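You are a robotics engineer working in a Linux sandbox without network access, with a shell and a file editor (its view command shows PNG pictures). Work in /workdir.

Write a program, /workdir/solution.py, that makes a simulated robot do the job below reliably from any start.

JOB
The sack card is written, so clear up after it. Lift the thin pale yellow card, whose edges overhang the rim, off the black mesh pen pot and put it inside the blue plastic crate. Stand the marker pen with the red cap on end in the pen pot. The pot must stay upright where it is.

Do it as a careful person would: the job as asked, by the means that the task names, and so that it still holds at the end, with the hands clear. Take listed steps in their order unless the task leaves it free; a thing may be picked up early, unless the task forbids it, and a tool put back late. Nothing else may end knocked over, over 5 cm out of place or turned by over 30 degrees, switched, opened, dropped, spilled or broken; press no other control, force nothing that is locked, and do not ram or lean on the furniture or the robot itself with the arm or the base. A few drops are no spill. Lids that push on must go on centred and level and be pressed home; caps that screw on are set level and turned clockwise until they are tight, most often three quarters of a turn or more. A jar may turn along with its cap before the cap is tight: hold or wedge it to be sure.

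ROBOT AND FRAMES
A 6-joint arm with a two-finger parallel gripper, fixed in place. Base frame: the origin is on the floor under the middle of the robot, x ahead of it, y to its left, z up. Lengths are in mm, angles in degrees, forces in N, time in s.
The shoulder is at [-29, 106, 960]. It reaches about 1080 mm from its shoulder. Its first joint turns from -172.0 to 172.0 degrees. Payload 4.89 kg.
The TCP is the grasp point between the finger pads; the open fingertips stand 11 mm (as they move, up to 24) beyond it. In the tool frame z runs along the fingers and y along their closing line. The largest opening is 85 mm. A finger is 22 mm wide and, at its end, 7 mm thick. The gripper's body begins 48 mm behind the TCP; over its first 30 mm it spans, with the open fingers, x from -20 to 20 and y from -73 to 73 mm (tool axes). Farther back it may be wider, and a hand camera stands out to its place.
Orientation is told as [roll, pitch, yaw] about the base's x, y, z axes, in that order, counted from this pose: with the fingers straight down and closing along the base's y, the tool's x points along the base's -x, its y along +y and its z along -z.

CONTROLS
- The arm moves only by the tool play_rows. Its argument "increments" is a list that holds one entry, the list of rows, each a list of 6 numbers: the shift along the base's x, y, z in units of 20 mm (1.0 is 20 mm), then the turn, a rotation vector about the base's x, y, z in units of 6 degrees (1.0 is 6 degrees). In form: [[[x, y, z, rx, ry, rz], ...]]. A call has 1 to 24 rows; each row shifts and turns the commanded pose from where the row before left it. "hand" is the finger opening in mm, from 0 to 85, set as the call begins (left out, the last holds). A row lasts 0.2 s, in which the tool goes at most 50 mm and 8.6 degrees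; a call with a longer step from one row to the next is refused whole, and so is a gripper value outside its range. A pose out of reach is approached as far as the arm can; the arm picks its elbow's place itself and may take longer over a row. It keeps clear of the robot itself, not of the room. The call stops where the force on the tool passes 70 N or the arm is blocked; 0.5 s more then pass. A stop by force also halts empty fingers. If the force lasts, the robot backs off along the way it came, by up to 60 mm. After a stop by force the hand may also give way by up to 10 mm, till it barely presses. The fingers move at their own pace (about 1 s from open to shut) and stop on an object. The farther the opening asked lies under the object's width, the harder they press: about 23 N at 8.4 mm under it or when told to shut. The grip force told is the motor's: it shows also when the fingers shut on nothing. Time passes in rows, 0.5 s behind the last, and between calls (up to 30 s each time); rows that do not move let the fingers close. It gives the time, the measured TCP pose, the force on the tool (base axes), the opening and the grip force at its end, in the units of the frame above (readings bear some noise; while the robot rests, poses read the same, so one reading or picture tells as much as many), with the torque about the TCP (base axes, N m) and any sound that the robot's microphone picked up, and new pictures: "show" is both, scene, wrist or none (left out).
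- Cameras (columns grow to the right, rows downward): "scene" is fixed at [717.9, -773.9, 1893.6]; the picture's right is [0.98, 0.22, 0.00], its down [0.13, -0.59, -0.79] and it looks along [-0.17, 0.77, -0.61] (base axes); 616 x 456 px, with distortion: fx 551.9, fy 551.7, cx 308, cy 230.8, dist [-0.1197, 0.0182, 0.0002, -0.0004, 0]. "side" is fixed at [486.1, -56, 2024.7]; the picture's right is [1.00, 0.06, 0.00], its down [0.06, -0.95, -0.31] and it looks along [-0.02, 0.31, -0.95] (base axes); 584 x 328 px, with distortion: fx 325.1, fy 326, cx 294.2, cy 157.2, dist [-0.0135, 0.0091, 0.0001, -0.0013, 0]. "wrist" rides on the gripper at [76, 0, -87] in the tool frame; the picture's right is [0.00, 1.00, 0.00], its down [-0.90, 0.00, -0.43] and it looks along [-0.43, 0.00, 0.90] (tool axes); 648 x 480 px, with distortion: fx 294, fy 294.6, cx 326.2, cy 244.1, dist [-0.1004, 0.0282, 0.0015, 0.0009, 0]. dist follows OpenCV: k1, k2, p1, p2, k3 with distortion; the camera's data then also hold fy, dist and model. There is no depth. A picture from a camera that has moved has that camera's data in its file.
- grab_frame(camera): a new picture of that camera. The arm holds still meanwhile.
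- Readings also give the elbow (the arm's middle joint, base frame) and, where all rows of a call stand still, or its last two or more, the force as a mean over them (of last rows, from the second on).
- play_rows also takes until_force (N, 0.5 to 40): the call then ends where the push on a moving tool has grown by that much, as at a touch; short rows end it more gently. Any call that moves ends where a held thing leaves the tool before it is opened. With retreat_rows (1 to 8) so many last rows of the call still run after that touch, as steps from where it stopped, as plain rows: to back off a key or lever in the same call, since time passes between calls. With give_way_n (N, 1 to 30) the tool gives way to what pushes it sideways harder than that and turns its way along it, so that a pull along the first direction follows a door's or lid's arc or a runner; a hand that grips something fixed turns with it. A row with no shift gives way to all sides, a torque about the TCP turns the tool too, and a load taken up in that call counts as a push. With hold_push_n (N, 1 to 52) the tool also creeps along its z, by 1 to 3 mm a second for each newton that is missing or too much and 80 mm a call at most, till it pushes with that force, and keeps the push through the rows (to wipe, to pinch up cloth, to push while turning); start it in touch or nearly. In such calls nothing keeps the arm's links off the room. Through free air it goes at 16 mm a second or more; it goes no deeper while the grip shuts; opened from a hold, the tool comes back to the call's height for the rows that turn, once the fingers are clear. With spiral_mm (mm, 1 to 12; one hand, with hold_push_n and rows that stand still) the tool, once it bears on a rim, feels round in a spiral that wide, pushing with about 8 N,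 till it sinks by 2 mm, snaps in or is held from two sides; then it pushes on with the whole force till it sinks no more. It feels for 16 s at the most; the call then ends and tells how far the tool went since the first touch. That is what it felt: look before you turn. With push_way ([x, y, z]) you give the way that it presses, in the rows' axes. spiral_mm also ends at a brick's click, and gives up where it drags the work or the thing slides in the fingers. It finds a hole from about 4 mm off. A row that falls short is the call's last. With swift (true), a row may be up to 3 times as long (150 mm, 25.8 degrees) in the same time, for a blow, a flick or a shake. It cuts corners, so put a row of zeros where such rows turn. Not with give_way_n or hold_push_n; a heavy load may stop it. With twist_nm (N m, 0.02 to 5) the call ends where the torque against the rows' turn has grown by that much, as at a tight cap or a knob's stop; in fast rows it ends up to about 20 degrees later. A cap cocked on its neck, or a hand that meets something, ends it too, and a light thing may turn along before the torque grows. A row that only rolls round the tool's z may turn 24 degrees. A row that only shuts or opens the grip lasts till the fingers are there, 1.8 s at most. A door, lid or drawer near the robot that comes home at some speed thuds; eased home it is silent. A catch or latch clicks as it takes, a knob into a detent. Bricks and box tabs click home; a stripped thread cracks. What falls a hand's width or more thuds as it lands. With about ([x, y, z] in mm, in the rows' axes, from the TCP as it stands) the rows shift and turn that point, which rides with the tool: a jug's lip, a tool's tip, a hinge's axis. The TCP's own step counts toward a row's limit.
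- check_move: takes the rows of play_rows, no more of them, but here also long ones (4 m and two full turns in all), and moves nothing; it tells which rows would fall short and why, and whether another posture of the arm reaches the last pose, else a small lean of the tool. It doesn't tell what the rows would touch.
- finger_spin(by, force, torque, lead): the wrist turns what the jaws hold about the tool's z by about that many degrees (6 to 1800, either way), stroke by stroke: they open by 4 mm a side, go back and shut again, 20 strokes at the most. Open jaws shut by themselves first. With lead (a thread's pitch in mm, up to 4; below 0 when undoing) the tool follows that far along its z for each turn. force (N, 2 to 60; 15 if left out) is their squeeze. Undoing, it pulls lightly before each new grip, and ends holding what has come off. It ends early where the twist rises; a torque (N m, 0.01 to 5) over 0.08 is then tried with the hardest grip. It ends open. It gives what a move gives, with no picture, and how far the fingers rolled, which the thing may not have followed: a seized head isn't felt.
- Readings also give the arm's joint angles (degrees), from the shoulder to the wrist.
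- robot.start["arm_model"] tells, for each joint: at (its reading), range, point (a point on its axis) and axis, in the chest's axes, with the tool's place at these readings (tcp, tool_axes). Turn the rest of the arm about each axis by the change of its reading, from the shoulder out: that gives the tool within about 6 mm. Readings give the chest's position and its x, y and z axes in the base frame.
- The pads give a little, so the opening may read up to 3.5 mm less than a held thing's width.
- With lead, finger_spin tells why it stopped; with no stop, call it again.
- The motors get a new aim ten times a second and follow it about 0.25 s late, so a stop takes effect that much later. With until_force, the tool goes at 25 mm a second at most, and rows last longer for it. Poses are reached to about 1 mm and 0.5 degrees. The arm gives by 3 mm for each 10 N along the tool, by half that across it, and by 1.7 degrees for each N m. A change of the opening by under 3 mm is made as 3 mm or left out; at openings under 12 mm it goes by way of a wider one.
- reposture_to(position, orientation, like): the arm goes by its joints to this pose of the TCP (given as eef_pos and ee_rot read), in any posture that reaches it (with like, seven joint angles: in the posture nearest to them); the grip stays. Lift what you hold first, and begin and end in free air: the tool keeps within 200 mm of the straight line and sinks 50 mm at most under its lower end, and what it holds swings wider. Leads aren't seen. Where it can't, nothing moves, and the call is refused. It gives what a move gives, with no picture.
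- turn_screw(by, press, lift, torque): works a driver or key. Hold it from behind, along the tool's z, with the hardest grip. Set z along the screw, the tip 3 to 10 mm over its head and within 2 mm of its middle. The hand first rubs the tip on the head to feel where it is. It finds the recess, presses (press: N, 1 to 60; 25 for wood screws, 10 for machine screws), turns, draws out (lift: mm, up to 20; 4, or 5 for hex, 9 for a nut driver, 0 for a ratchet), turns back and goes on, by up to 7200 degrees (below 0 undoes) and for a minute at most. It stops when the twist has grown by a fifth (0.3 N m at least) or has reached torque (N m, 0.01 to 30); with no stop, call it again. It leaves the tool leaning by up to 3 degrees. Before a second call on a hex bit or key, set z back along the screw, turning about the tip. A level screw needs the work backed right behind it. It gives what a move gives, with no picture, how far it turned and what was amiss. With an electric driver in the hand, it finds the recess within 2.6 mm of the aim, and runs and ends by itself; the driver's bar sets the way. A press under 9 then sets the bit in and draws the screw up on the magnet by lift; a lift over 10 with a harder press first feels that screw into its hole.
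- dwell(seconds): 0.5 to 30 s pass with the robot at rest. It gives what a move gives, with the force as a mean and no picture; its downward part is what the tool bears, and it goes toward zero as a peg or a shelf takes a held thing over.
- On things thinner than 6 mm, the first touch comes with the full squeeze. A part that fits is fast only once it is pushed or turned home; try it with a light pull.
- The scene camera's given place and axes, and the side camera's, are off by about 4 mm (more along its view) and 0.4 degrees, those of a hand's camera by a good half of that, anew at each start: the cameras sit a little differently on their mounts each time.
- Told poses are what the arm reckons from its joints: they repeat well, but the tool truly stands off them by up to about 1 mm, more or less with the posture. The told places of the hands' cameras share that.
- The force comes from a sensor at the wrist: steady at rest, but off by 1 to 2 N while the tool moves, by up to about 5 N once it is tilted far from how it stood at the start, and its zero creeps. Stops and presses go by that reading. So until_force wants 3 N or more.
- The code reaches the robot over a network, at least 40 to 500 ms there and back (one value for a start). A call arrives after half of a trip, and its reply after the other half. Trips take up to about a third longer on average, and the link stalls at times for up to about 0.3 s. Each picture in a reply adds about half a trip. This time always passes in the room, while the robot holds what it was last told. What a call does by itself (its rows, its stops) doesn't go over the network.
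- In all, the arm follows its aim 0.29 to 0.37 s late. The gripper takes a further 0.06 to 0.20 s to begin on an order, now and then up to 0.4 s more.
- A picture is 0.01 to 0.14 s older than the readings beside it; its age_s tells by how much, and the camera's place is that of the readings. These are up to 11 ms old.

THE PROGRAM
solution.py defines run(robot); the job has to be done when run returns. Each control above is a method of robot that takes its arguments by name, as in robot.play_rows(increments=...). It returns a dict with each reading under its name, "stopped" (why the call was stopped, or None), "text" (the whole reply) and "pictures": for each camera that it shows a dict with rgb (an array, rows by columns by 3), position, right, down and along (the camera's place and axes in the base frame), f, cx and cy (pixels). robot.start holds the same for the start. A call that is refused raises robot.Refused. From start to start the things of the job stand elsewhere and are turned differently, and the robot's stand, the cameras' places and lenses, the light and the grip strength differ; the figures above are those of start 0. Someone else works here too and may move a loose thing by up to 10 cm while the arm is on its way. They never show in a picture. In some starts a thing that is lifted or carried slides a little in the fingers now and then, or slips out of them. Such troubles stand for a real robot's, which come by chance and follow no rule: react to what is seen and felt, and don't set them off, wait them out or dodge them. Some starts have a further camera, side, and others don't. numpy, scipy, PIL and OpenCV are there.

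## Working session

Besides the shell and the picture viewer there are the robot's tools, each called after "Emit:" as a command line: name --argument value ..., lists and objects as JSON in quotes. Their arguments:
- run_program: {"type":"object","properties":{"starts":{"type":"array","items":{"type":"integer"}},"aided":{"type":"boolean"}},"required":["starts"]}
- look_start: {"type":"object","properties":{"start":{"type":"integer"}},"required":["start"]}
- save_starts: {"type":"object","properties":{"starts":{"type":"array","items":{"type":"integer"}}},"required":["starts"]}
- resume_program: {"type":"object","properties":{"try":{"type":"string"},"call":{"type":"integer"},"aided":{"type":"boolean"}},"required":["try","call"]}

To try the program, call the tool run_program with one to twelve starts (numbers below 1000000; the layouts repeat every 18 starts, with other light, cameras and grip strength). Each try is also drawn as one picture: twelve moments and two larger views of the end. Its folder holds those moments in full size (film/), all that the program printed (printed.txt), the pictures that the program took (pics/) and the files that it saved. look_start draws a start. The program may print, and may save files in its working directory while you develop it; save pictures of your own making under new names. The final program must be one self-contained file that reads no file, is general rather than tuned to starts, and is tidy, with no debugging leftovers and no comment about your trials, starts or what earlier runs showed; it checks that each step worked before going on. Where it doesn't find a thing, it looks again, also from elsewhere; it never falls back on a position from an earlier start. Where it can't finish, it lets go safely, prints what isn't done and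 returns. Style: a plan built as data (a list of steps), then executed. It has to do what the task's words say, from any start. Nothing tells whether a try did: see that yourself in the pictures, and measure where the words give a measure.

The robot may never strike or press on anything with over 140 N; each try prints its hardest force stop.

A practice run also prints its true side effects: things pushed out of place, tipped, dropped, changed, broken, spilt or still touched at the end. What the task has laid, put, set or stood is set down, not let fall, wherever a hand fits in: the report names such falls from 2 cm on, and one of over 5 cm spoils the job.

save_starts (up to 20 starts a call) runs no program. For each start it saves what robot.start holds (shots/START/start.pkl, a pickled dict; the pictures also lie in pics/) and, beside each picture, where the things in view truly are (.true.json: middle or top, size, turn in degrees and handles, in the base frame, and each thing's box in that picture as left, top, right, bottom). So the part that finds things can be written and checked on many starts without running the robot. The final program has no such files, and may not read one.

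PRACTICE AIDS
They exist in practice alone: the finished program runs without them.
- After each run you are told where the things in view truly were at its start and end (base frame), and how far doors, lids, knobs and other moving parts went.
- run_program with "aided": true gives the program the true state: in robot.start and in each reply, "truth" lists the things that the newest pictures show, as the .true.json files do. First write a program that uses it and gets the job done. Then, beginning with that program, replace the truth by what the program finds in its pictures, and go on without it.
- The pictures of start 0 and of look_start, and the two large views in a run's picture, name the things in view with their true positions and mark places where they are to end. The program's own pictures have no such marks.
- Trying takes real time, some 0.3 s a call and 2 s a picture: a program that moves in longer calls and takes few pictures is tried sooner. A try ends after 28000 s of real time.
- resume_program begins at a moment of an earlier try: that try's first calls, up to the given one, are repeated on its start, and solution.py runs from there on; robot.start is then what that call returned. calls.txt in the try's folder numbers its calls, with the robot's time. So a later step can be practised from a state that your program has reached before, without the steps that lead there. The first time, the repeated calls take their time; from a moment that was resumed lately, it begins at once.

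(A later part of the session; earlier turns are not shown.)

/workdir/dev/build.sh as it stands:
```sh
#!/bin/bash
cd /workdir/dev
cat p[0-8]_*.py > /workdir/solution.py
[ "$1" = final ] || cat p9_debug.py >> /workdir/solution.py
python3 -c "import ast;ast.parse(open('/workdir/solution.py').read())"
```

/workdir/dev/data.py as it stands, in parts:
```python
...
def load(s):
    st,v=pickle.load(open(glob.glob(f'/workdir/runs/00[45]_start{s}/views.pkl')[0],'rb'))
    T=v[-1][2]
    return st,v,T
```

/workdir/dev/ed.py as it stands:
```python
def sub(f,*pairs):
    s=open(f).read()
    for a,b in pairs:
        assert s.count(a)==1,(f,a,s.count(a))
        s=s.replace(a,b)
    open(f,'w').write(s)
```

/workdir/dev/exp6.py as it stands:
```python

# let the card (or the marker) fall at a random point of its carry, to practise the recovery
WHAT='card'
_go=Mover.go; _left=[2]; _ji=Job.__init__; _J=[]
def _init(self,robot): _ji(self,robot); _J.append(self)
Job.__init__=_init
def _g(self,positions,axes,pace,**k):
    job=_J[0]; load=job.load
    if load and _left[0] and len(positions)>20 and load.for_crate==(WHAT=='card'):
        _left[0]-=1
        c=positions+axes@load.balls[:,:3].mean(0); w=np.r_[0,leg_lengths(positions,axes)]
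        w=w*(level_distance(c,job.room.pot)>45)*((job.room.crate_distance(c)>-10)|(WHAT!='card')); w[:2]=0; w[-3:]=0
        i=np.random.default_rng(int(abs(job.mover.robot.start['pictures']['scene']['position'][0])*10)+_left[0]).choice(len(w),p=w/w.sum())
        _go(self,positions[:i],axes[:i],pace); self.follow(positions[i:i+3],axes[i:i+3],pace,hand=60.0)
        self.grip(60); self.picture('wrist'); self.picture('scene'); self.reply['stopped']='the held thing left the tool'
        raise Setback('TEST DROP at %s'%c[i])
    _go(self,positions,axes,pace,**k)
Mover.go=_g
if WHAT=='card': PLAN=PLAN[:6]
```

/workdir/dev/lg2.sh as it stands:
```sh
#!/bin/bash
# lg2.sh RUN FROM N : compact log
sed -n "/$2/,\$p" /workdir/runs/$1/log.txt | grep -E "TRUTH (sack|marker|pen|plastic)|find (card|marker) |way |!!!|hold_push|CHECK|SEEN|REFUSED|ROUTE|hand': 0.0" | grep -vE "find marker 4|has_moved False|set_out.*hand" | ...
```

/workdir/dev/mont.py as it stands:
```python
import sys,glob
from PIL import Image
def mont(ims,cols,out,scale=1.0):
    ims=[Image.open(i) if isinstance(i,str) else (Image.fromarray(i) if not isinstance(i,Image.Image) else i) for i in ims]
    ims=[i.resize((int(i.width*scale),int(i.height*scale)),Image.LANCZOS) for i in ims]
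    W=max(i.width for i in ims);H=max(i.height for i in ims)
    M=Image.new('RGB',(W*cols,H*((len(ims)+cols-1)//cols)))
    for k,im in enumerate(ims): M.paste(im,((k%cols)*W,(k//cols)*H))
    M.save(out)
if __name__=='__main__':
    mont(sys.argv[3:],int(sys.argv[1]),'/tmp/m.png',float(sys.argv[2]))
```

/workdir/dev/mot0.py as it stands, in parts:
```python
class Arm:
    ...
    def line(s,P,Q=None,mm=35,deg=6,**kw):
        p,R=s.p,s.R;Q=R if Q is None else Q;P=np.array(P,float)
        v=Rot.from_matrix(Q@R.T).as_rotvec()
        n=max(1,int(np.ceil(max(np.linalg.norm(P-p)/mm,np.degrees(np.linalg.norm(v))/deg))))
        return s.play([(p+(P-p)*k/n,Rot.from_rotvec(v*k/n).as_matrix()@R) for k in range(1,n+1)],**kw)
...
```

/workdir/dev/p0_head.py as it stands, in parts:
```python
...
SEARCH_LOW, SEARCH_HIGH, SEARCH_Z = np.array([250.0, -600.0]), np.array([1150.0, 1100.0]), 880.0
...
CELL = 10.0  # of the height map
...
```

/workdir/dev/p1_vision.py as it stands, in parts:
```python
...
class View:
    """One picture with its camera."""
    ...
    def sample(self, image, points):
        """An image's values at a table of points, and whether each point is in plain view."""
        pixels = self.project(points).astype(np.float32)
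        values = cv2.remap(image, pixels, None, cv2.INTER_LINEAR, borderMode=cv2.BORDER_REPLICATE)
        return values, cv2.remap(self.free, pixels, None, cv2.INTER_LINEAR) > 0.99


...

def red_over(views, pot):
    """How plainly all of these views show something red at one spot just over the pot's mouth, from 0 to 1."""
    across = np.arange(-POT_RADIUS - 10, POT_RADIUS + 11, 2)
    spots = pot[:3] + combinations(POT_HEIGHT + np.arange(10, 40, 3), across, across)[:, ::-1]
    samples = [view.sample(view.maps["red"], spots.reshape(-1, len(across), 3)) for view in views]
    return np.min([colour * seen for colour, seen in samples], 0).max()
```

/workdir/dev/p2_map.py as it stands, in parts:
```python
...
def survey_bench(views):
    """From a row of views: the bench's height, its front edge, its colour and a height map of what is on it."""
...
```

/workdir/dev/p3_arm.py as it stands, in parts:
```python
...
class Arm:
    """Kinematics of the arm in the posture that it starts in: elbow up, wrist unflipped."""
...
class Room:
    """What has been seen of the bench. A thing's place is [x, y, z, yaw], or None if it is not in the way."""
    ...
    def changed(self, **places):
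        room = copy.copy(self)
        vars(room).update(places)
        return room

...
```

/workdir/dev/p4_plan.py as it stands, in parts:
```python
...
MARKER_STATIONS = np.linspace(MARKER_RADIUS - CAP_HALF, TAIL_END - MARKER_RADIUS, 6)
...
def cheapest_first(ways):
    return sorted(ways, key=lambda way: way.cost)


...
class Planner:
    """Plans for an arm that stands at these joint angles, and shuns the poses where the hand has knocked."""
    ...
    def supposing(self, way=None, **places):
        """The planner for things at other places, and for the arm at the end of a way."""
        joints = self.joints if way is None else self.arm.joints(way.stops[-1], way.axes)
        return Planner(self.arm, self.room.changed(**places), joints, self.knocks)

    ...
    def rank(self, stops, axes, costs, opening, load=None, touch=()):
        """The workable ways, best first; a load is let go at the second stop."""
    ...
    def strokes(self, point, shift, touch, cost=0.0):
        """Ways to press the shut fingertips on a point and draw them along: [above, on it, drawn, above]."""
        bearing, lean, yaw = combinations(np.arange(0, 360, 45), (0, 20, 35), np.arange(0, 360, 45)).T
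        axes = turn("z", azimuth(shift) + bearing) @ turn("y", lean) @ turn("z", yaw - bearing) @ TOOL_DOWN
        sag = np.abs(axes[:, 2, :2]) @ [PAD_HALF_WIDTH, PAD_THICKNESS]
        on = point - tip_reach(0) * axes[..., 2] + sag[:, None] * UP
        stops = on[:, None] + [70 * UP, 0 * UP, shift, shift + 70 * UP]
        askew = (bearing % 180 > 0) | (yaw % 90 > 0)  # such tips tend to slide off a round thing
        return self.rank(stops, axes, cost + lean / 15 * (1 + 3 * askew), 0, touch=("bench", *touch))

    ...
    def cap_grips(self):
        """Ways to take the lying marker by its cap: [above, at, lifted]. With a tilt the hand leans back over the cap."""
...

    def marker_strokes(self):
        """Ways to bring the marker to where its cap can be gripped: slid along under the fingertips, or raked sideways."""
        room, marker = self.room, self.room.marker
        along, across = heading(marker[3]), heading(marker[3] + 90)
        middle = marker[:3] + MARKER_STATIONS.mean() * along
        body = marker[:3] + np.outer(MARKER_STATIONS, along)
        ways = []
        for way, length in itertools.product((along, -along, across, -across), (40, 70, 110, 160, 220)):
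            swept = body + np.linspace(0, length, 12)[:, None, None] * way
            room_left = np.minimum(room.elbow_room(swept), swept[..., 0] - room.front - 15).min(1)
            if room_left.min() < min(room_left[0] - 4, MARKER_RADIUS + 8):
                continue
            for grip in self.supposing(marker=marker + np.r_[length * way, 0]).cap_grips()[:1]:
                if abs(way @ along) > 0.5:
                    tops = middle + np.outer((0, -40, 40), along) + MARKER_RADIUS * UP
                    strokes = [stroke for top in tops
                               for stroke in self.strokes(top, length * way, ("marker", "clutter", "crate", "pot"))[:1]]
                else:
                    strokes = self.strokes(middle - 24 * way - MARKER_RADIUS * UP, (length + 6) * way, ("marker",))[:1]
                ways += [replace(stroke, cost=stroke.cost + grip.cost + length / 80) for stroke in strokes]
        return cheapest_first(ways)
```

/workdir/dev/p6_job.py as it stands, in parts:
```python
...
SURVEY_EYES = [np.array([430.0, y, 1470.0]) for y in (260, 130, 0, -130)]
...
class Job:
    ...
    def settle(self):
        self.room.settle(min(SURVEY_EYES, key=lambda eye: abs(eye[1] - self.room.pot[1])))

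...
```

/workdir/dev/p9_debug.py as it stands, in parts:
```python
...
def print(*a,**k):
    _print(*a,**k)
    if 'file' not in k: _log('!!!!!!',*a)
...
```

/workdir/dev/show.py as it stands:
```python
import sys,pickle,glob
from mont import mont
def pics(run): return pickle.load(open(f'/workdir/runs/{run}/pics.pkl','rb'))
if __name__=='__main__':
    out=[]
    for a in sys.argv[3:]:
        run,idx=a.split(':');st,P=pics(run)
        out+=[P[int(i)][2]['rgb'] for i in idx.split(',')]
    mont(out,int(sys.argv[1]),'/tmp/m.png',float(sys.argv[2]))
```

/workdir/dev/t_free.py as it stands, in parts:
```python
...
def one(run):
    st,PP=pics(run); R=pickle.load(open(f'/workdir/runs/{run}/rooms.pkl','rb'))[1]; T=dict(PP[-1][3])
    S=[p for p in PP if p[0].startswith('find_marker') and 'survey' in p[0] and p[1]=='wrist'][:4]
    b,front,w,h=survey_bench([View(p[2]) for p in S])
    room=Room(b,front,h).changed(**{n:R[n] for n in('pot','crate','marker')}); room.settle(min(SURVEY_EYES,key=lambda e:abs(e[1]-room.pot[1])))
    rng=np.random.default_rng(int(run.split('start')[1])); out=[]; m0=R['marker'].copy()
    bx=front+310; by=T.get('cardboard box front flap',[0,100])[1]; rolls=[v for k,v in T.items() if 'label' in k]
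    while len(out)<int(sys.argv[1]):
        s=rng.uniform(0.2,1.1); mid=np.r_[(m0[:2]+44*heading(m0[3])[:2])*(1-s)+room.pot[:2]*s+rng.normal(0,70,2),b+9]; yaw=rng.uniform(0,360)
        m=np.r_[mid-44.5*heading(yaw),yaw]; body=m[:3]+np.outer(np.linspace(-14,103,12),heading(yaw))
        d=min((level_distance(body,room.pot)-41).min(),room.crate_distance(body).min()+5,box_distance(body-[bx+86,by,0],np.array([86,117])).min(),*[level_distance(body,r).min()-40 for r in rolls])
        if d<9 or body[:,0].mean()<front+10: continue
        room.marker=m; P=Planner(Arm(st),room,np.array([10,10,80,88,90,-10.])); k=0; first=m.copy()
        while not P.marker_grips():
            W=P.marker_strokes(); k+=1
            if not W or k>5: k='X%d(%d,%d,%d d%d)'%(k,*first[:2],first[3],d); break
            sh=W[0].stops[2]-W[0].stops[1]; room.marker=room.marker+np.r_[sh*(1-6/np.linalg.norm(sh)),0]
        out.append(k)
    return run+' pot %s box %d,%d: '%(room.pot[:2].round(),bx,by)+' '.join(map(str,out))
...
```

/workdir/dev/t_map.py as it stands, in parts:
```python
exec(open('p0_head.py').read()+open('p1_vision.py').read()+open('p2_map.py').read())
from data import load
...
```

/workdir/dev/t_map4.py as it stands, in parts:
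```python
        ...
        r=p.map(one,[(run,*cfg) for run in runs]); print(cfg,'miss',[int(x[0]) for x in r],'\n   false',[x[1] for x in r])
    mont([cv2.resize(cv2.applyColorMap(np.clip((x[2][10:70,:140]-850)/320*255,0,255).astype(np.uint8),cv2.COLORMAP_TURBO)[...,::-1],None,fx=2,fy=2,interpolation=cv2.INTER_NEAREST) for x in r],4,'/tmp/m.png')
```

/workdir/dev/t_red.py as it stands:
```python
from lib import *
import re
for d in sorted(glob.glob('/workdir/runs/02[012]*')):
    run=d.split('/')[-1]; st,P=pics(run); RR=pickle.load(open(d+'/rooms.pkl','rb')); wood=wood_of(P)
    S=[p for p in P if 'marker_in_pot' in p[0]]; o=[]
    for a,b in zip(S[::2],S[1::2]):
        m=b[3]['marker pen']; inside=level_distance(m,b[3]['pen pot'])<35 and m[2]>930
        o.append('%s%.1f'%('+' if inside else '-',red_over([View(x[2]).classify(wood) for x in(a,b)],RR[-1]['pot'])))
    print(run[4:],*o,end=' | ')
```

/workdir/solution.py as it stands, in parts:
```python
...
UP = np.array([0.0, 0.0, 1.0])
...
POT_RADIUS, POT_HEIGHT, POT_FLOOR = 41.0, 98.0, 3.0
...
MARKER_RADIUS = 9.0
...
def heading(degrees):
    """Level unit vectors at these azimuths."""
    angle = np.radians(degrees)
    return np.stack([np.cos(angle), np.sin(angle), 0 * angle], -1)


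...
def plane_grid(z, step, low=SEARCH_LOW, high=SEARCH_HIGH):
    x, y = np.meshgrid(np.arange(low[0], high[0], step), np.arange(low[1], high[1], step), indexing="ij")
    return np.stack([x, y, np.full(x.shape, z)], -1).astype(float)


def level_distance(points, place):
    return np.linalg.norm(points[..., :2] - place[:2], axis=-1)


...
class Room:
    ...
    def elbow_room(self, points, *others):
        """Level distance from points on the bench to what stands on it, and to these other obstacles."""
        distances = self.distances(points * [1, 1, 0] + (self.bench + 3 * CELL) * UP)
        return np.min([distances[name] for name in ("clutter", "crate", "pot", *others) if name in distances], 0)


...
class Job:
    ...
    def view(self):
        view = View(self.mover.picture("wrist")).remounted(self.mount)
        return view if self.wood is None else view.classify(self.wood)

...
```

```bash
cd /workdir/dev; mkdir -p old3; cp p*.py old3/; python3 - <<'EOF'
from ed import sub
s=open('p1_vision.py').read()
i=s.index('def red_over(')
s=s[:i]+'''def red_over(views, pot):
    """How plainly all of these views show something red at one spot in the pot's mouth, from 0 to 1."""
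    mouth = pot[:3] + plane_grid(POT_HEIGHT + 4, 2, [-POT_RADIUS] * 2, [POT_RADIUS] * 2)
    samples = [view.sample(view.maps["red"], mouth) for view in views]
    shown = np.min([colour * seen for colour, seen in samples], 0)
    return shown[level_distance(mouth, pot) < POT_RADIUS - 7].max()

'''
open('p1_vision.py','w').write(s)
s=open('p4_plan.py').read()
i=s.index('    def marker_strokes(')
s=s[:i]+'''    def marker_strokes(self):
        """Ways to push the marker over the bench, from an end or a side, towards where its cap can be gripped."""
        room, marker = self.room, self.room.marker
        body = marker[:3] + np.outer(MARKER_STATIONS, heading(marker[3]))
        ways = []
        for bearing in (0, 90, 180, 270):
            ahead, side = heading(marker[3] + bearing + np.array([0, 90]))
            behind = body.mean(0) - (np.ptp(body @ ahead) / 2 + MARKER_RADIUS + 15) * ahead - MARKER_RADIUS * UP
            left, right = np.minimum(room.elbow_room(behind + np.outer((25, -25), side)), 30)
            behind += np.clip(left - right, -8, 8) * side
            touch = ("marker",) if bearing % 180 else ("marker", "clutter", "crate")
            for length in (40, 70, 110, 160, 220):
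                swept = body + np.linspace(0, length, 12)[:, None, None] * ahead
                room_left = np.minimum(room.elbow_room(swept), swept[..., 0] - room.front - 15).min(1)
                if room_left.min() < min(room_left[0] - 4, MARKER_RADIUS + 8):
                    break
                grips = self.supposing(marker=marker + np.r_[length * ahead, 0]).cap_grips()
                cost = (grips[0].cost if grips else 40 - room_left[-1] / 4) + length / 80
                ways += self.strokes(behind, (length + 6) * ahead, touch, cost)[:1]
        return cheapest_first(ways)
'''
open('p4_plan.py','w').write(s)
sub('p4_plan.py',('''        askew = (bearing % 180 > 0) | (yaw % 90 > 0)  # such tips tend to slide off a round thing
        return self.rank(stops, axes, cost + lean / 15 * (1 + 3 * askew), 0, touch=("bench", *touch))''','''        return self.rank(stops, axes, cost + lean / 15 + 2 * (yaw % 90 > 0), 0, touch=("bench", *touch))'''))
EOF
./build.sh; cat lib.py | head -30; python3 t_red.py; grep -n -B4 -A2 "^def calibrate" ../solution.py
```

```text
import glob,pickle,time,sys
exec(''.join(open(f).read() for f in sorted(glob.glob('/workdir/dev/p[0-8]_*.py'))))
np.set_printoptions(precision=2,suppress=True,linewidth=200)
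from show import pics
from mont import mont
def wood_of(P):
    v=View(P[2][2]);f,ok=v.sample(v.tint,plane_grid(880,5,(470,-100),(690,300)));return np.median(f[ok],0)
start36 +1.0 | start37 +1.0 | start38 +1.0 | start39 +1.0 | start40 +1.0 | start41 +1.0 | start42 +1.0 | start43 +1.0 | start44 +1.0 | start45 +1.0 | start46 +1.0 | start47 +1.0 | start48 -0.0 -0.0 -0.0 -0.0 | start49 +1.0 | start50 +1.0 | start51 +1.0 | start52 +1.0 | start53 +1.0 | start55 +1.0 | start59 | start49 +1.0 | start51 +1.0 | start57 -0.0 | start59 +1.0 | start65 +1.0 | start68 +1.0 | 332-    shown = np.min([colour * seen for colour, seen in samples], 0)
333-    return shown[level_distance(mouth, pot) < POT_RADIUS - 7].max()
334-
335-
336:def calibrate(views, places):
337-    """Fit the hand camera's mounting error, and the card's place, to views of the card from all round.
338-
--
1543-        extra='score %.2f'%upright_match(kind.pattern(kind.gaps[1]),views)(p[None])[0]
1544-        if n=='marker': extra+=' mid %s'%(p[:3]+44.5*heading(p[3]))
1545-    _log('      find',n,len(views),p,extra,'%.1fs'%(_time.process_time()-t)); return p
1546-_cal=calibrate
1547:def calibrate(v,p):
1548-    e,q=_cal(v,p); _log('      calibrate',np.array(p).round(1).tolist(),np.round(e,2).tolist(),q); return e,q
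1549-_so=Job.set_out
```

```bash
cd /workdir/dev; time python3 t_free.py 20 020_start37 020_start39 020_start41 020_start44 020_start46 020_start47 021_start49 021_start53 020_start42 020_start36
```

```text
020_start37 pot [581. -15.] box 742,100: 0 0 0 0 0 0 0 0 0 0 0 0 0 0 0 0 0 0 0 X1(696,-63,256 d17)
020_start39 pot [597. 234.] box 738,100: 0 0 0 X6(701,208,84 d36) 0 0 0 0 0 0 0 0 0 0 0 0 1 0 0 0
020_start41 pot [625. 189.] box 688,100: 0 0 0 1 X1(613,302,351 d31) 0 1 0 1 0 0 0 X1(686,249,127 d20) 0 0 X2(654,76,277 d22) 0 1 0 0
020_start44 pot [527. 286.] box 690,100: 0 0 1 0 0 0 1 0 0 X1(695,296,171 d30) 1 0 1 0 1 0 0 0 0 0
020_start46 pot [571. 200.] box 690,100: 0 0 0 1 0 X1(668,111,259 d19) 0 0 0 0 0 0 0 1 0 1 0 0 0 0
020_start47 pot [614.  28.] box 742,100: 1 0 0 0 0 X1(709,35,104 d28) 0 0 0 0 0 0 0 0 0 0 0 0 1 0
021_start49 pot [617. 133.] box 696,100: 0 1 0 X2(738,333,244 d23) 0 X1(686,269,246 d9) 0 1 0 0 0 X1(654,203,96 d27) 1 1 0 0 0 0 1 0
021_start53 pot [623. -64.] box 740,100: 0 0 0 0 0 0 0 0 0 1 0 0 1 0 0 0 1 0 1 0
020_start42 pot [442. 453.] box 692,100: 0 0 0 0 0 0 0 1 0 0 0 0 0 0 0 0 0 0 0 0
020_start36 pot [539. 238.] box 738,100: 0 0 1 0 0 0 0 0 0 0 1 0 0 0 0 0 0 1 0 0
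real	0m37.043s
user	1m10.111s
sys	0m0.685s
```

```bash
cd /workdir/dev; cat > t_free2.py <<'EOF'
from lib import *
cases={'020_start37':[(696,-63,256)],'020_start39':[(701,208,84)],'020_start41':[(613,302,351),(686,249,127),(654,76,277)],'020_start44':[(695,296,171)],'020_start46':[(668,111,259)],'020_start47':[(709,35,104)],'021_start49':[(738,333,244),(686,269,246),(654,203,96)]}
ims=[]
for run,L in cases.items():
    st,PP=pics(run); R=pickle.load(open(f'/workdir/runs/{run}/rooms.pkl','rb'))[1]
    S=[p for p in PP if p[0].startswith('find_marker') and 'survey' in p[0] and p[1]=='wrist'][:4]
    b,front,w,h=survey_bench([View(p[2]) for p in S])
    room=Room(b,front,h).changed(**{n:R[n] for n in('pot','crate','marker')}); room.settle(min(SURVEY_EYES,key=lambda e:abs(e[1]-room.pot[1])))
    for x,y,yaw in L:
        marker=room.marker=np.array([x,y,b+9,yaw],float); P=Planner(Arm(st),room,np.array([10,10,80,88,90,-10.]))
        body = marker[:3] + np.outer(MARKER_STATIONS, heading(marker[3])); o=[]
        for bearing in (0,90,180,270):
            ahead, side = heading(marker[3] + bearing + np.array([0, 90]))
            behind = body.mean(0) - (np.ptp(body @ ahead) / 2 + MARKER_RADIUS + 15) * ahead - MARKER_RADIUS * UP
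            swept = body + np.linspace(0, 70, 8)[:, None, None] * ahead
            room_left = np.minimum(room.elbow_room(swept), swept[..., 0] - room.front - 15).min(1)
            touch = ("marker",) if bearing % 180 else ("marker", "clutter", "crate")
            o.append('%d: rl %s n=%d/%d er %d'%(bearing,room_left[[0,4,7]].round(),len(P.strokes(behind,46*ahead,touch)),len(P.strokes(behind,46*ahead,touch+('pot','clutter'))),room.elbow_room(behind[None])[0]))
        print(run,x,y,yaw,*o,sep=' | ')
        im=cv2.applyColorMap(np.clip((room.heights-b)*255/270,0,255).astype(np.uint8),cv2.COLORMAP_VIRIDIS)[...,::-1]; im=cv2.resize(im,None,fx=8,fy=8,interpolation=0).copy()
        px=lambda p:tuple(int(v) for v in ((p[:2]-SEARCH_LOW)/CELL*8+4)[::-1])
        cv2.circle(im,px(room.pot),33,(255,255,255),1); cv2.line(im,px(body[0]),px(body[-1]),(255,255,255),10); cv2.circle(im,px(marker),7,(255,0,0),-1)
        c=px(marker); ims.append(im[c[1]-150:c[1]+130,c[0]-170:c[0]+170][::-1,::-1])
from PIL import Image
while len(ims)%4: ims.append(ims[0]*0)
Image.fromarray(np.vstack([np.hstack(ims[i:i+4]) for i in range(0,len(ims),4)])).save('/tmp/m.png')
EOF
python3 t_free2.py
```

```text
020_start37 | 696 | -63 | 256 | 0: rl [8. 0. 0.] n=0/0 er 24 | 90: rl [8. 0. 0.] n=0/0 er 54 | 180: rl [ 8. 21. 14.] n=0/0 er 0 | 270: rl [8. 0. 4.] n=0/0 er 51
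020_start39 | 701 | 208 | 84 | 0: rl [29. 36. 55.] n=0/0 er 32 | 90: rl [29. 25. -5.] n=0/0 er 31 | 180: rl [29. 30. 29.] n=54/63 er 112 | 270: rl [29.  0.  0.] n=0/0 er 45
020_start41 | 613 | 302 | 351 | 0: rl [0. 0. 0.] n=0/0 er 30 | 90: rl [ 0. -5. -8.] n=0/0 er 29 | 180: rl [ 0. 27. 27.] n=0/0 er 0 | 270: rl [ 0.  0. -1.] n=0/0 er 55
020_start41 | 686 | 249 | 127 | 0: rl [ 0. -1. -3.] n=0/0 er 0 | 90: rl [  0.   3. -26.] n=0/0 er 28 | 180: rl [0. 0. 0.] n=0/0 er -3 | 270: rl [0. 0. 0.] n=0/0 er 41
020_start41 | 654 | 76 | 277 | 0: rl [22. 23. 21.] n=4/4 er 30 | 90: rl [22.  0.  0.] n=0/3 er 45 | 180: rl [22. 22. -6.] n=0/0 er 56 | 270: rl [22. 43. 23.] n=0/1 er 3
020_start44 | 695 | 296 | 171 | 0: rl [14.  1. -4.] n=0/0 er 10 | 90: rl [14.  0.  0.] n=0/0 er 65 | 180: rl [14.  1.  0.] n=0/0 er 10 | 270: rl [14. 46. 17.] n=0/0 er 43
020_start46 | 668 | 111 | 259 | 0: rl [ 9. 17. 23.] n=0/0 er 4 | 90: rl [9. 0. 0.] n=0/2 er 44 | 180: rl [9. 2. 0.] n=17/17 er 46 | 270: rl [ 9. 49. 29.] n=0/1 er 0
020_start47 | 709 | 35 | 104 | 0: rl [18. 27. 35.] n=0/0 er 11 | 90: rl [ 18.  13. -17.] n=0/0 er 8 | 180: rl [18. 12. 12.] n=13/16 er 51 | 270: rl [18.  0.  0.] n=0/0 er 34
021_start49 | 738 | 333 | 244 | 0: rl [0. 0. 0.] n=0/0 er 36 | 90: rl [0. 0. 0.] n=0/0 er 26 | 180: rl [ 0.  0. 12.] n=0/0 er 7 | 270: rl [ 0. 30. 59.] n=0/0 er 0
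021_start49 | 686 | 269 | 246 | 0: rl [  8. -29. -33.] n=4/4 er 23 | 90: rl [8. 0. 0.] n=0/2 er 44 | 180: rl [ 8. 11.  8.] n=0/0 er -14 | 270: rl [ 8. 18. 39.] n=0/2 er 0
021_start49 | 654 | 203 | 96 | 0: rl [27. 39. 42.] n=0/0 er 10 | 90: rl [27. 11. 17.] n=5/12 er 16 | 180: rl [27.  4.  3.] n=17/17 er 83 | 270: rl [27.  0.  0.] n=9/13 er 64
```

View /tmp/m.png

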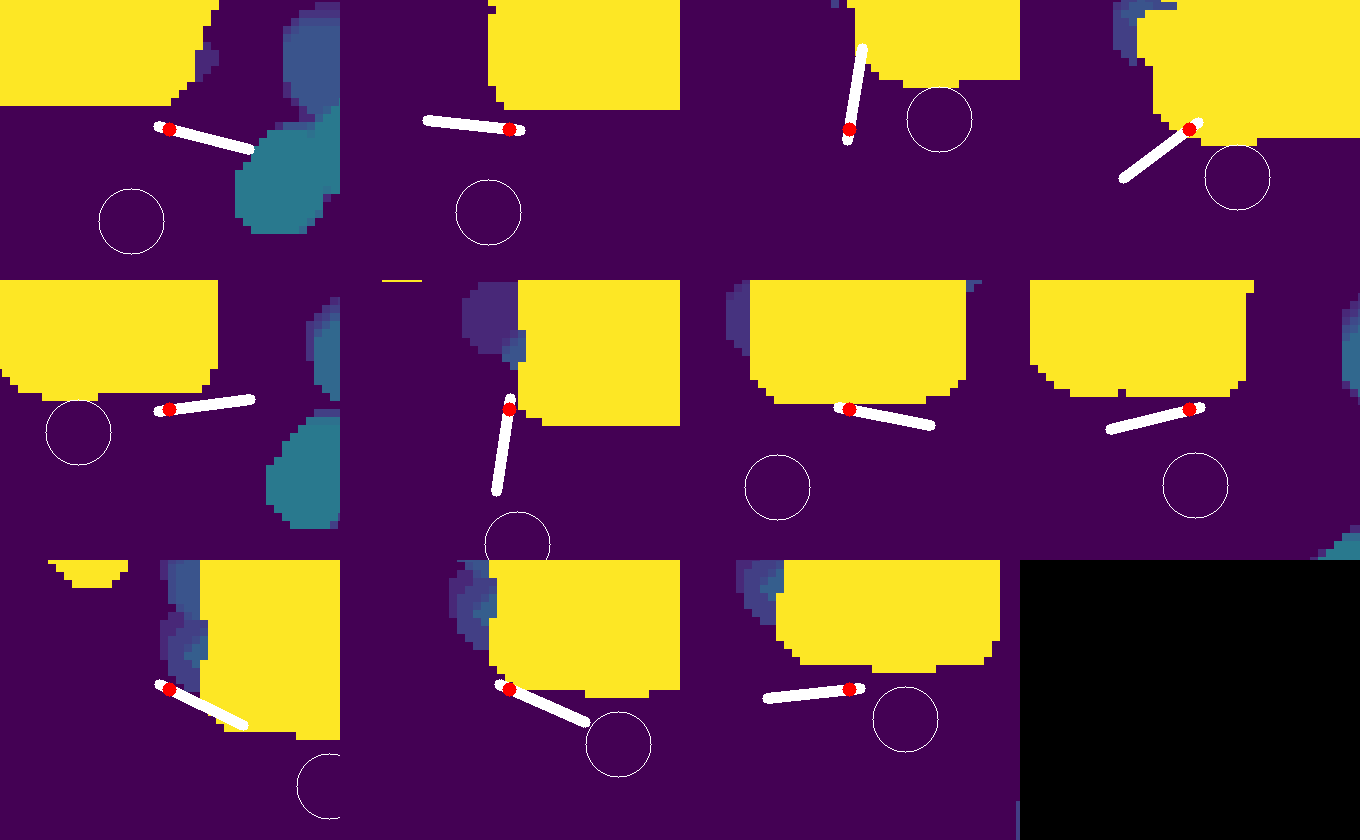

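```bash
cd /workdir/dev; ./build.sh; sed "s/^WHAT='card'/WHAT='marker'/; s/_left=\[2\]/_left=[3]/" exp6.py >> ../solution.py
```

```text
(no output)
```

Emit:
run_program --starts '[49,39,45,57]' --aided true

```text
start 49: the program ran to its end; ended at 563 s after 304 calls; force stops 0; side effects: none; picture: runs/023_start49/film.png
truly, at the start (base frame, mm): sack card middle [618.0, 133.0, 978.0], turned 91.0 degrees; plastic crate middle [610.0, 652.0, 965.0], turned 117.0 degrees; marker pen middle [507.0, 275.0, 889.0], turned -6.0 degrees; pen pot middle [618.0, 133.0, 929.0], turned 91.0 degrees; label roll middle [498.0, -60.0, 932.0], turned 0.0 degrees; label roll middle [548.0, -170.0, 932.0], turned 0.0 degrees; cardboard box front flap middle [692.0, 150.0, 1087.0], turned to 6.0 degrees (shut -90.0, open 60.0)
truly, at the end (base frame, mm): sack card middle [644.0, 611.0, 892.0], turned 67.0 degrees; plastic crate middle [610.0, 652.0, 965.0], turned 117.0 degrees; marker pen middle [635.0, 132.0, 949.0], turned 2.0 degrees; pen pot middle [618.0, 133.0, 929.0], turned 91.0 degrees; cardboard box front flap middle [693.0, 150.0, 1087.0], turned to 6.0 degrees (shut -90.0, open 60.0); cardboard box left flap middle [781.0, 267.0, 1083.0], turned to 7.0 degrees (shut -90.0, open 60.0); cardboard box right flap middle [779.0, 34.0, 1083.0], turned to 5.0 degrees (shut -90.0, open 60.0); cardboard box back flap middle [864.0, 149.0, 1088.0], turned to 4.0 degrees (shut -90.0, open 60.0); label roll middle [498.0, -60.0, 932.0], turned 0.0 degrees; cardboard box middle [780.0, 150.0, 961.0], turned -91.0 degrees; label roll middle [548.0, -170.0, 932.0], turned 0.0 degrees
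truly, parts that move: cardboard box front flap turns from -90 (shut) to 60 (open) degrees: 6 at the start, 6 to 6 on the way, 6 at the end; cardboard box left flap turns from -90 (shut) to 60 (open) degrees: 7 at the start, 7 to 7 on the way, 7 at the end; cardboard box right flap turns from -90 (shut) to 60 (open) degrees: 5 at the start, 5 to 5 on the way, 5 at the end; cardboard box back flap turns from -90 (shut) to 60 (open) degrees: 4 at the start, 4 to 4 on the way, 4 at the end; spray bottle trigger turns from 0 (shut) to 20 (open) degrees: -0 at the start, -0 to -0 on the way, -0 at the end; left supplies bench drawer slides from 0 (shut) to 385 (open) mm: 0 at the start, 0 to 0 on the way, 0 at the end; right supplies bench drawer slides from 0 (shut) to 385 (open) mm: 0 at the start, 0 to 0 on the way, 0 at the end
stand the marker on the pot's floor: TEST DROP at [ 566.6  262.3 1028. ]
stand the marker on the pot's floor: TEST DROP at [ 573.6  363.6 1014.9]
stand the marker on the pot's floor: TEST DROP at [ 512.7  302.4 1071.9]
Done: put the card inside the crate
Done: stand the marker in the pot

start 39: the program ran to its end; ended at 456 s after 313 calls; force stops 0; side effects: marker was dropped, not set down; picture: runs/023_start39/film.png
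truly, at the start (base frame, mm): sack card middle [600.0, 234.0, 978.0], turned -87.0 degrees; plastic crate middle [609.0, 653.0, 965.0], turned -162.0 degrees; marker pen middle [688.0, 5.0, 889.0], turned 81.0 degrees; pen pot middle [600.0, 234.0, 929.0], turned -87.0 degrees
truly, at the end (base frame, mm): sack card middle [617.0, 653.0, 892.0], turned -81.0 degrees; plastic crate middle [609.0, 653.0, 965.0], turned -162.0 degrees; marker pen middle [649.0, 171.0, 947.0], turned -149.0 degrees; pen pot middle [600.0, 234.0, 929.0], turned -87.0 degrees; cardboard box left flap middle [828.0, 217.0, 1083.0], turned to 7.0 degrees (shut -90.0, open 60.0)
truly, parts that move: cardboard box front flap turns from -90 (shut) to 60 (open) degrees: 6 at the start, 6 to 6 on the way, 6 at the end; cardboard box left flap turns from -90 (shut) to 60 (open) degrees: 7 at the start, 7 to 7 on the way, 7 at the end; cardboard box right flap turns from -90 (shut) to 60 (open) degrees: 5 at the start, 5 to 5 on the way, 5 at the end; cardboard box back flap turns from -90 (shut) to 60 (open) degrees: 4 at the start, 4 to 4 on the way, 4 at the end; left supplies bench drawer slides from 0 (shut) to 385 (open) mm: 0 at the start, 0 to 0 on the way, 0 at the end; spray bottle trigger turns from 0 (shut) to 20 (open) degrees: -0 at the start, -0 to -0 on the way, -0 at the end; right supplies bench drawer slides from 0 (shut) to 385 (open) mm: 0 at the start, 0 to 0 on the way, 0 at the end
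stand the marker on the pot's floor: TEST DROP at [ 638.8  161.  1188.6]
find the marker: the marker was not found
find the marker: the marker was not found
find the marker: the marker was not found
find the marker: the marker was not found
Done: put the card inside the crate
NOT done: stand the marker in the pot

start 45: the program ran to its end; ended at 372 s after 216 calls; force stops 0; side effects: marker was dropped, not set down; picture: runs/023_start45/film.png
truly, at the start (base frame, mm): sack card middle [551.0, 160.0, 978.0], turned 57.0 degrees; plastic crate middle [685.0, 573.0, 965.0], turned 4.0 degrees; marker pen middle [687.0, -67.0, 889.0], turned 74.0 degrees; pen pot middle [551.0, 160.0, 929.0], turned 57.0 degrees; label roll middle [598.0, -193.0, 932.0], turned 0.0 degrees; cardboard box front flap middle [792.0, 100.0, 1087.0], turned to 6.0 degrees (shut -90.0, open 60.0)
truly, at the end (base frame, mm): sack card middle [694.0, 570.0, 892.0], turned 69.0 degrees; plastic crate middle [685.0, 573.0, 965.0], turned 4.0 degrees; marker pen middle [565.0, 153.0, 951.0], turned -16.0 degrees; pen pot middle [551.0, 160.0, 929.0], turned 57.0 degrees; cardboard box front flap middle [792.0, 100.0, 1087.0], turned to 6.0 degrees (shut -90.0, open 60.0); cardboard box left flap middle [878.0, 217.0, 1083.0], turned to 7.0 degrees (shut -90.0, open 60.0)
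truly, parts that move: cardboard box front flap turns from -90 (shut) to 60 (open) degrees: 6 at the start, 6 to 6 on the way, 6 at the end; cardboard box left flap turns from -90 (shut) to 60 (open) degrees: 7 at the start, 7 to 7 on the way, 7 at the end; cardboard box right flap turns from -90 (shut) to 60 (open) degrees: 5 at the start, 5 to 5 on the way, 5 at the end; cardboard box back flap turns from -90 (shut) to 60 (open) degrees: 4 at the start, 4 to 4 on the way, 4 at the end; spray bottle trigger turns from 0 (shut) to 20 (open) degrees: -0 at the start, -0 to -0 on the way, -0 at the end
stand the marker on the pot's floor: TEST DROP at [ 676.8   87.2 1134. ]
stand the marker on the pot's floor: TEST DROP at [ 687.3   81.4 1028.9]
stand the marker on the pot's floor: TEST DROP at [ 675.6  209.1 1151.1]
Done: put the card inside the crate
Done: stand the marker in the pot

start 57: the program ran to its end; ended at 475 s after 247 calls; force stops 0; side effects: marker was dropped, not set down; picture: runs/023_start57/film.png
truly, at the start (base frame, mm): sack card middle [600.0, 234.0, 978.0], turned -87.0 degrees; plastic crate middle [609.0, 653.0, 965.0], turned -162.0 degrees; marker pen middle [688.0, 5.0, 889.0], turned 81.0 degrees; pen pot middle [600.0, 234.0, 929.0], turned -87.0 degrees; cardboard box front flap middle [742.0, 100.0, 1087.0], turned to 6.0 degrees (shut -90.0, open 60.0); label roll middle [613.0, -150.0, 932.0], turned 0.0 degrees; cardboard box right flap middle [828.0, -16.0, 1083.0], turned to 5.0 degrees (shut -90.0, open 60.0)
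truly, at the end (base frame, mm): sack card middle [646.0, 658.0, 892.0], turned -80.0 degrees; plastic crate middle [609.0, 653.0, 965.0], turned -162.0 degrees; marker pen middle [602.0, 238.0, 951.0], turned 114.0 degrees; pen pot middle [600.0, 234.0, 929.0], turned -87.0 degrees; cardboard box front flap middle [742.0, 100.0, 1087.0], turned to 6.0 degrees (shut -90.0, open 60.0); cardboard box left flap middle [828.0, 217.0, 1083.0], turned to 7.0 degrees (shut -90.0, open 60.0); cardboard box middle [828.0, 100.0, 961.0], turned -90.0 degrees
truly, parts that move: cardboard box front flap turns from -90 (shut) to 60 (open) degrees: 6 at the start, 6 to 6 on the way, 6 at the end; cardboard box right flap turns from -90 (shut) to 60 (open) degrees: 5 at the start, 5 to 5 on the way, 5 at the end; cardboard box left flap turns from -90 (shut) to 60 (open) degrees: 7 at the start, 7 to 7 on the way, 7 at the end; cardboard box back flap turns from -90 (shut) to 60 (open) degrees: 4 at the start, 4 to 4 on the way, 4 at the end; left supplies bench drawer slides from 0 (shut) to 385 (open) mm: 0 at the start, 0 to 0 on the way, 0 at the end; spray bottle trigger turns from 0 (shut) to 20 (open) degrees: -0 at the start, -0 to -0 on the way, -0 at the end; right supplies bench drawer slides from 0 (shut) to 385 (open) mm: 0 at the start, 0 to 0 on the way, 0 at the end
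stand the marker on the pot's floor: TEST DROP at [ 626.2   17.3 1016. ]
stand the marker on the pot's floor: TEST DROP at [ 654.9  193.9 1151.2]
stand the marker on the pot's floor: TEST DROP at [ 724.6  384.1 1140.1]
grip the marker and lift it: something is in the way
Done: put the card inside the crate
Done: stand the marker in the pot
```

```bash
cd /workdir/dev; for r in 023_start49 023_start45 023_start57 023_start39; do echo == $r; ./lg2.sh $r "find_marker" 200 | grep -E "way get|T pen [^p]|hold_push|draw|!!!" | grep -vE "Done" | awk '/T pen/{l=$0;next}{if(l)print l; l=""; print}' | cut -c1-110 | head -30; done
```

```text
== 023_start49
 T pen [649. 274. 889. 7. 18.]
!!!!!! stand the marker on the pots floor: TEST DROP at [ 566.6 262.3 1028. ]
 184.8 free_marker:1398/draw:1185 13 {hand: 0.0} [632.8 250.8 977.1] w 0.0 F [2.1, -0.6, -1.5]
 way get at the marker #0 of 6 cost 32.0 az 6 dip 70
 195.5 free_marker:1398/draw:1190 16  [625.3 325.3 906.3] w 0.0 F [1.6, -5.2, 4.6]
 T pen [646. 345. 888. -13. 145.]
 ROUTE free_marker:1398/draw:1185 len 400 zmax 1159 gap 7 at 80 ends 47 7
 205.5 free_marker:1398/draw:1185 14 {hand: 0.0} [639.1 322. 974.3] w 0.0 F [0.3, 0.2, -0.3]
 way get at the marker #0 of 1 cost 38.3 az 0 dip 90
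 214.9 free_marker:1398/draw:1190 11  [650.1 366.8 904.3] w 0.0 F [-0.3, -2.1, 3.4]
 T pen [658. 386. 888. -22. 145.]
 ROUTE free_marker:1398/draw:1185 len 551 zmax 1187 gap 6 at 80 ends 45 6
 226.9 free_marker:1398/draw:1185 17 {hand: 0.0} [663.6 399.4 977. ] w 0.0 F [1.7, -1.4, -1.3]
 way get at the marker #0 of 2 cost 35.8 az 68 dip 70
 236.6 free_marker:1398/draw:1190 11  [648.5 357.5 906.5] w 0.0 F [1.5, 2.3, 5.5]
 T pen [640. 344. 890. -23. 90.]
 ROUTE free_marker:1398/draw:1185 len 421 zmax 1229 gap 9 at 80 ends 45 9
 246.9 free_marker:1398/draw:1185 14 {hand: 0.0} [630.9 322. 974.2] w 0.0 F [0.3, 0.1, -0.2]
 way get at the marker #0 of 2 cost 38.5 az 0 dip 90
 256.3 free_marker:1398/draw:1190 11  [647.5 363.4 904.3] w 0.0 F [-1.2, -4.0, 6.0]
 T pen [657. 382. 888. -27. 145.]
 266.7 free_marker:1398/draw:1185 16 {hand: 0.0} [659.6 390.6 976.2] w 0.0 F [2.3, -1.5, -2.2]
 way get at the marker #0 of 4 cost 36.5 az 62 dip 55
 T pen [656. 382. 888. -27. 145.]
 276.1 free_marker:1398/draw:1190 11  [640.2 352.2 906.1] w 0.0 F [4.7, 2.7, 5.4]
 T pen [635. 342. 890. -31. 108.]
 ROUTE free_marker:1398/draw:1185 len 535 zmax 1243 gap -3 at 79 ends 46 -3
 287.2 free_marker:1398/draw:1185 17 {hand: 0.0} [696.4 304.7 978. ] w 0.0 F [3.7, -1.3, -2.0]
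 way get at the marker #0 of 7 cost 12.3 az 15 dip 55
 T pen [632. 344. 890. -31. 108.]
== 023_start45
 T pen [742. 160. 890. 54. 36.]
!!!!!! stand the marker on the pots floor: TEST DROP at [ 676.8 87.2 1134. ]
 ROUTE free_marker:1398/draw:1185 len 866 zmax 1169 gap -5 at 80 ends 34 -5
 189.9 free_marker:1398/draw:1185 14 {hand: 0.0} [ 600.4 253.9 1169. ] w 0.0 F [1.7, -1.4, 0.8]
 193.4 free_marker:1398/draw:1185 14 {hand: 0.0} [772.4 237.2 973. ] w 0.0 F [1.2, -1.1, 1.2]
 way get at the marker #0 of 11 cost 9.8 az -36 dip 55
 205.2 free_marker:1398/draw:1190 23  [701.9 145.2 901.6] w 0.0 F [2.0, 1.1, 4.1]
 T pen [708. 109. 890. 62. 36.]
!!!!!! stand the marker on the pots floor: TEST DROP at [ 687.3 81.4 1028.9]
 T pen [804. 321. 890. 40. 108.]
!!!!!! stand the marker on the pots floor: TEST DROP at [ 675.6 209.1 1151.1]
 310.6 free_marker:1398/draw:1185 20 {hand: 0.0} [855.6 362.6 976.5] w 0.0 F [-0.5, -2.0, -0.1]
 way get at the marker #0 of 8 cost 9.1 az 40 dip 55
 T pen [804. 320. 890. 40. 108.]
 319.8 free_marker:1398/draw:1190 16  [798.6 313.5 916.9] w 0.0 F [1.3, -1.2, 3.8]
== 023_start57
 153.3 free_marker:1398/draw:1185 6 {hand: 0.0} [700.9 -0.8 977.6] w 0.0 F [-0.2, -1.2, 0.0]
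 way get at the marker #0 of 9 cost 5.5 az -7 dip 70
 164.3 free_marker:1398/draw:1190 16  [627.6 9.6 906.1] w 0.0 F [3.5, -0.7, 6.6]
 T pen [641. 76. 889. 77. 0.]
!!!!!! stand the marker on the pots floor: TEST DROP at [ 626.2 17.3 1016. ]
 T pen [736. 273. 890. 86. 90.]
!!!!!! stand the marker on the pots floor: TEST DROP at [ 654.9 193.9 1151.2]
 T pen [748. 444. 888. 89. 36.]
!!!!!! stand the marker on the pots floor: TEST DROP at [ 724.6 384.1 1140.1]
 343.4 free_marker:1398/draw:1185 11 {hand: 0.0} [716.6 439.6 978.4] w 0.0 F [-0.7, -1.4, -0.5]
 way get at the marker #0 of 4 cost 11.7 az 43 dip 70
 353.5 free_marker:1398/draw:1190 11  [762.1 437.8 905.7] w 0.0 F [-4.9, -1.3, 4.8]
 T pen [788. 446. 888. 103. 54.]
!!!!!! grip the marker and lift it: something is in the way
 ROUTE free_marker:1398/draw:1185 len 507 zmax 1160 gap 8 at 80 ends 64 8
 404.6 free_marker:1398/draw:1185 16 {hand: 0.0} [768.4 516.3 978.3] w 0.0 F [-1.4, -2.7, -1.4]
 way get at the marker #0 of 10 cost 10.8 az 56 dip 54
 T pen [788. 443. 888. 102. 54.]
 415.9 free_marker:1398/draw:1190 16  [784. 443.4 905.5] w 0.0 F [-2.5, 1.5, 5.2]
== 023_start39
 138.1 free_marker:1398/draw:1185 6 {hand: 0.0} [700.4 -10.6 976.6] w 0.0 F [-0.7, 0.6, -0.1]
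 way get at the marker #0 of 9 cost 6.9 az 37 dip 70
 148.8 free_marker:1398/draw:1190 16  [626.1 -0.9 905.5] w 0.0 F [2.3, -0.5, 4.3]
 T pen [ 649. 171. 947. -149. 90.]
!!!!!! stand the marker on the pots floor: TEST DROP at [ 638.8 161. 1188.6]
!!!!!! find the marker: the marker was not found
!!!!!! find the marker: the marker was not found
!!!!!! find the marker: the marker was not found
!!!!!! find the marker: the marker was not found
!!!!!! NOT done: stand the marker in the pot
```

```bash
cd /workdir/dev; ./build.sh
```

```text
(no output)
```

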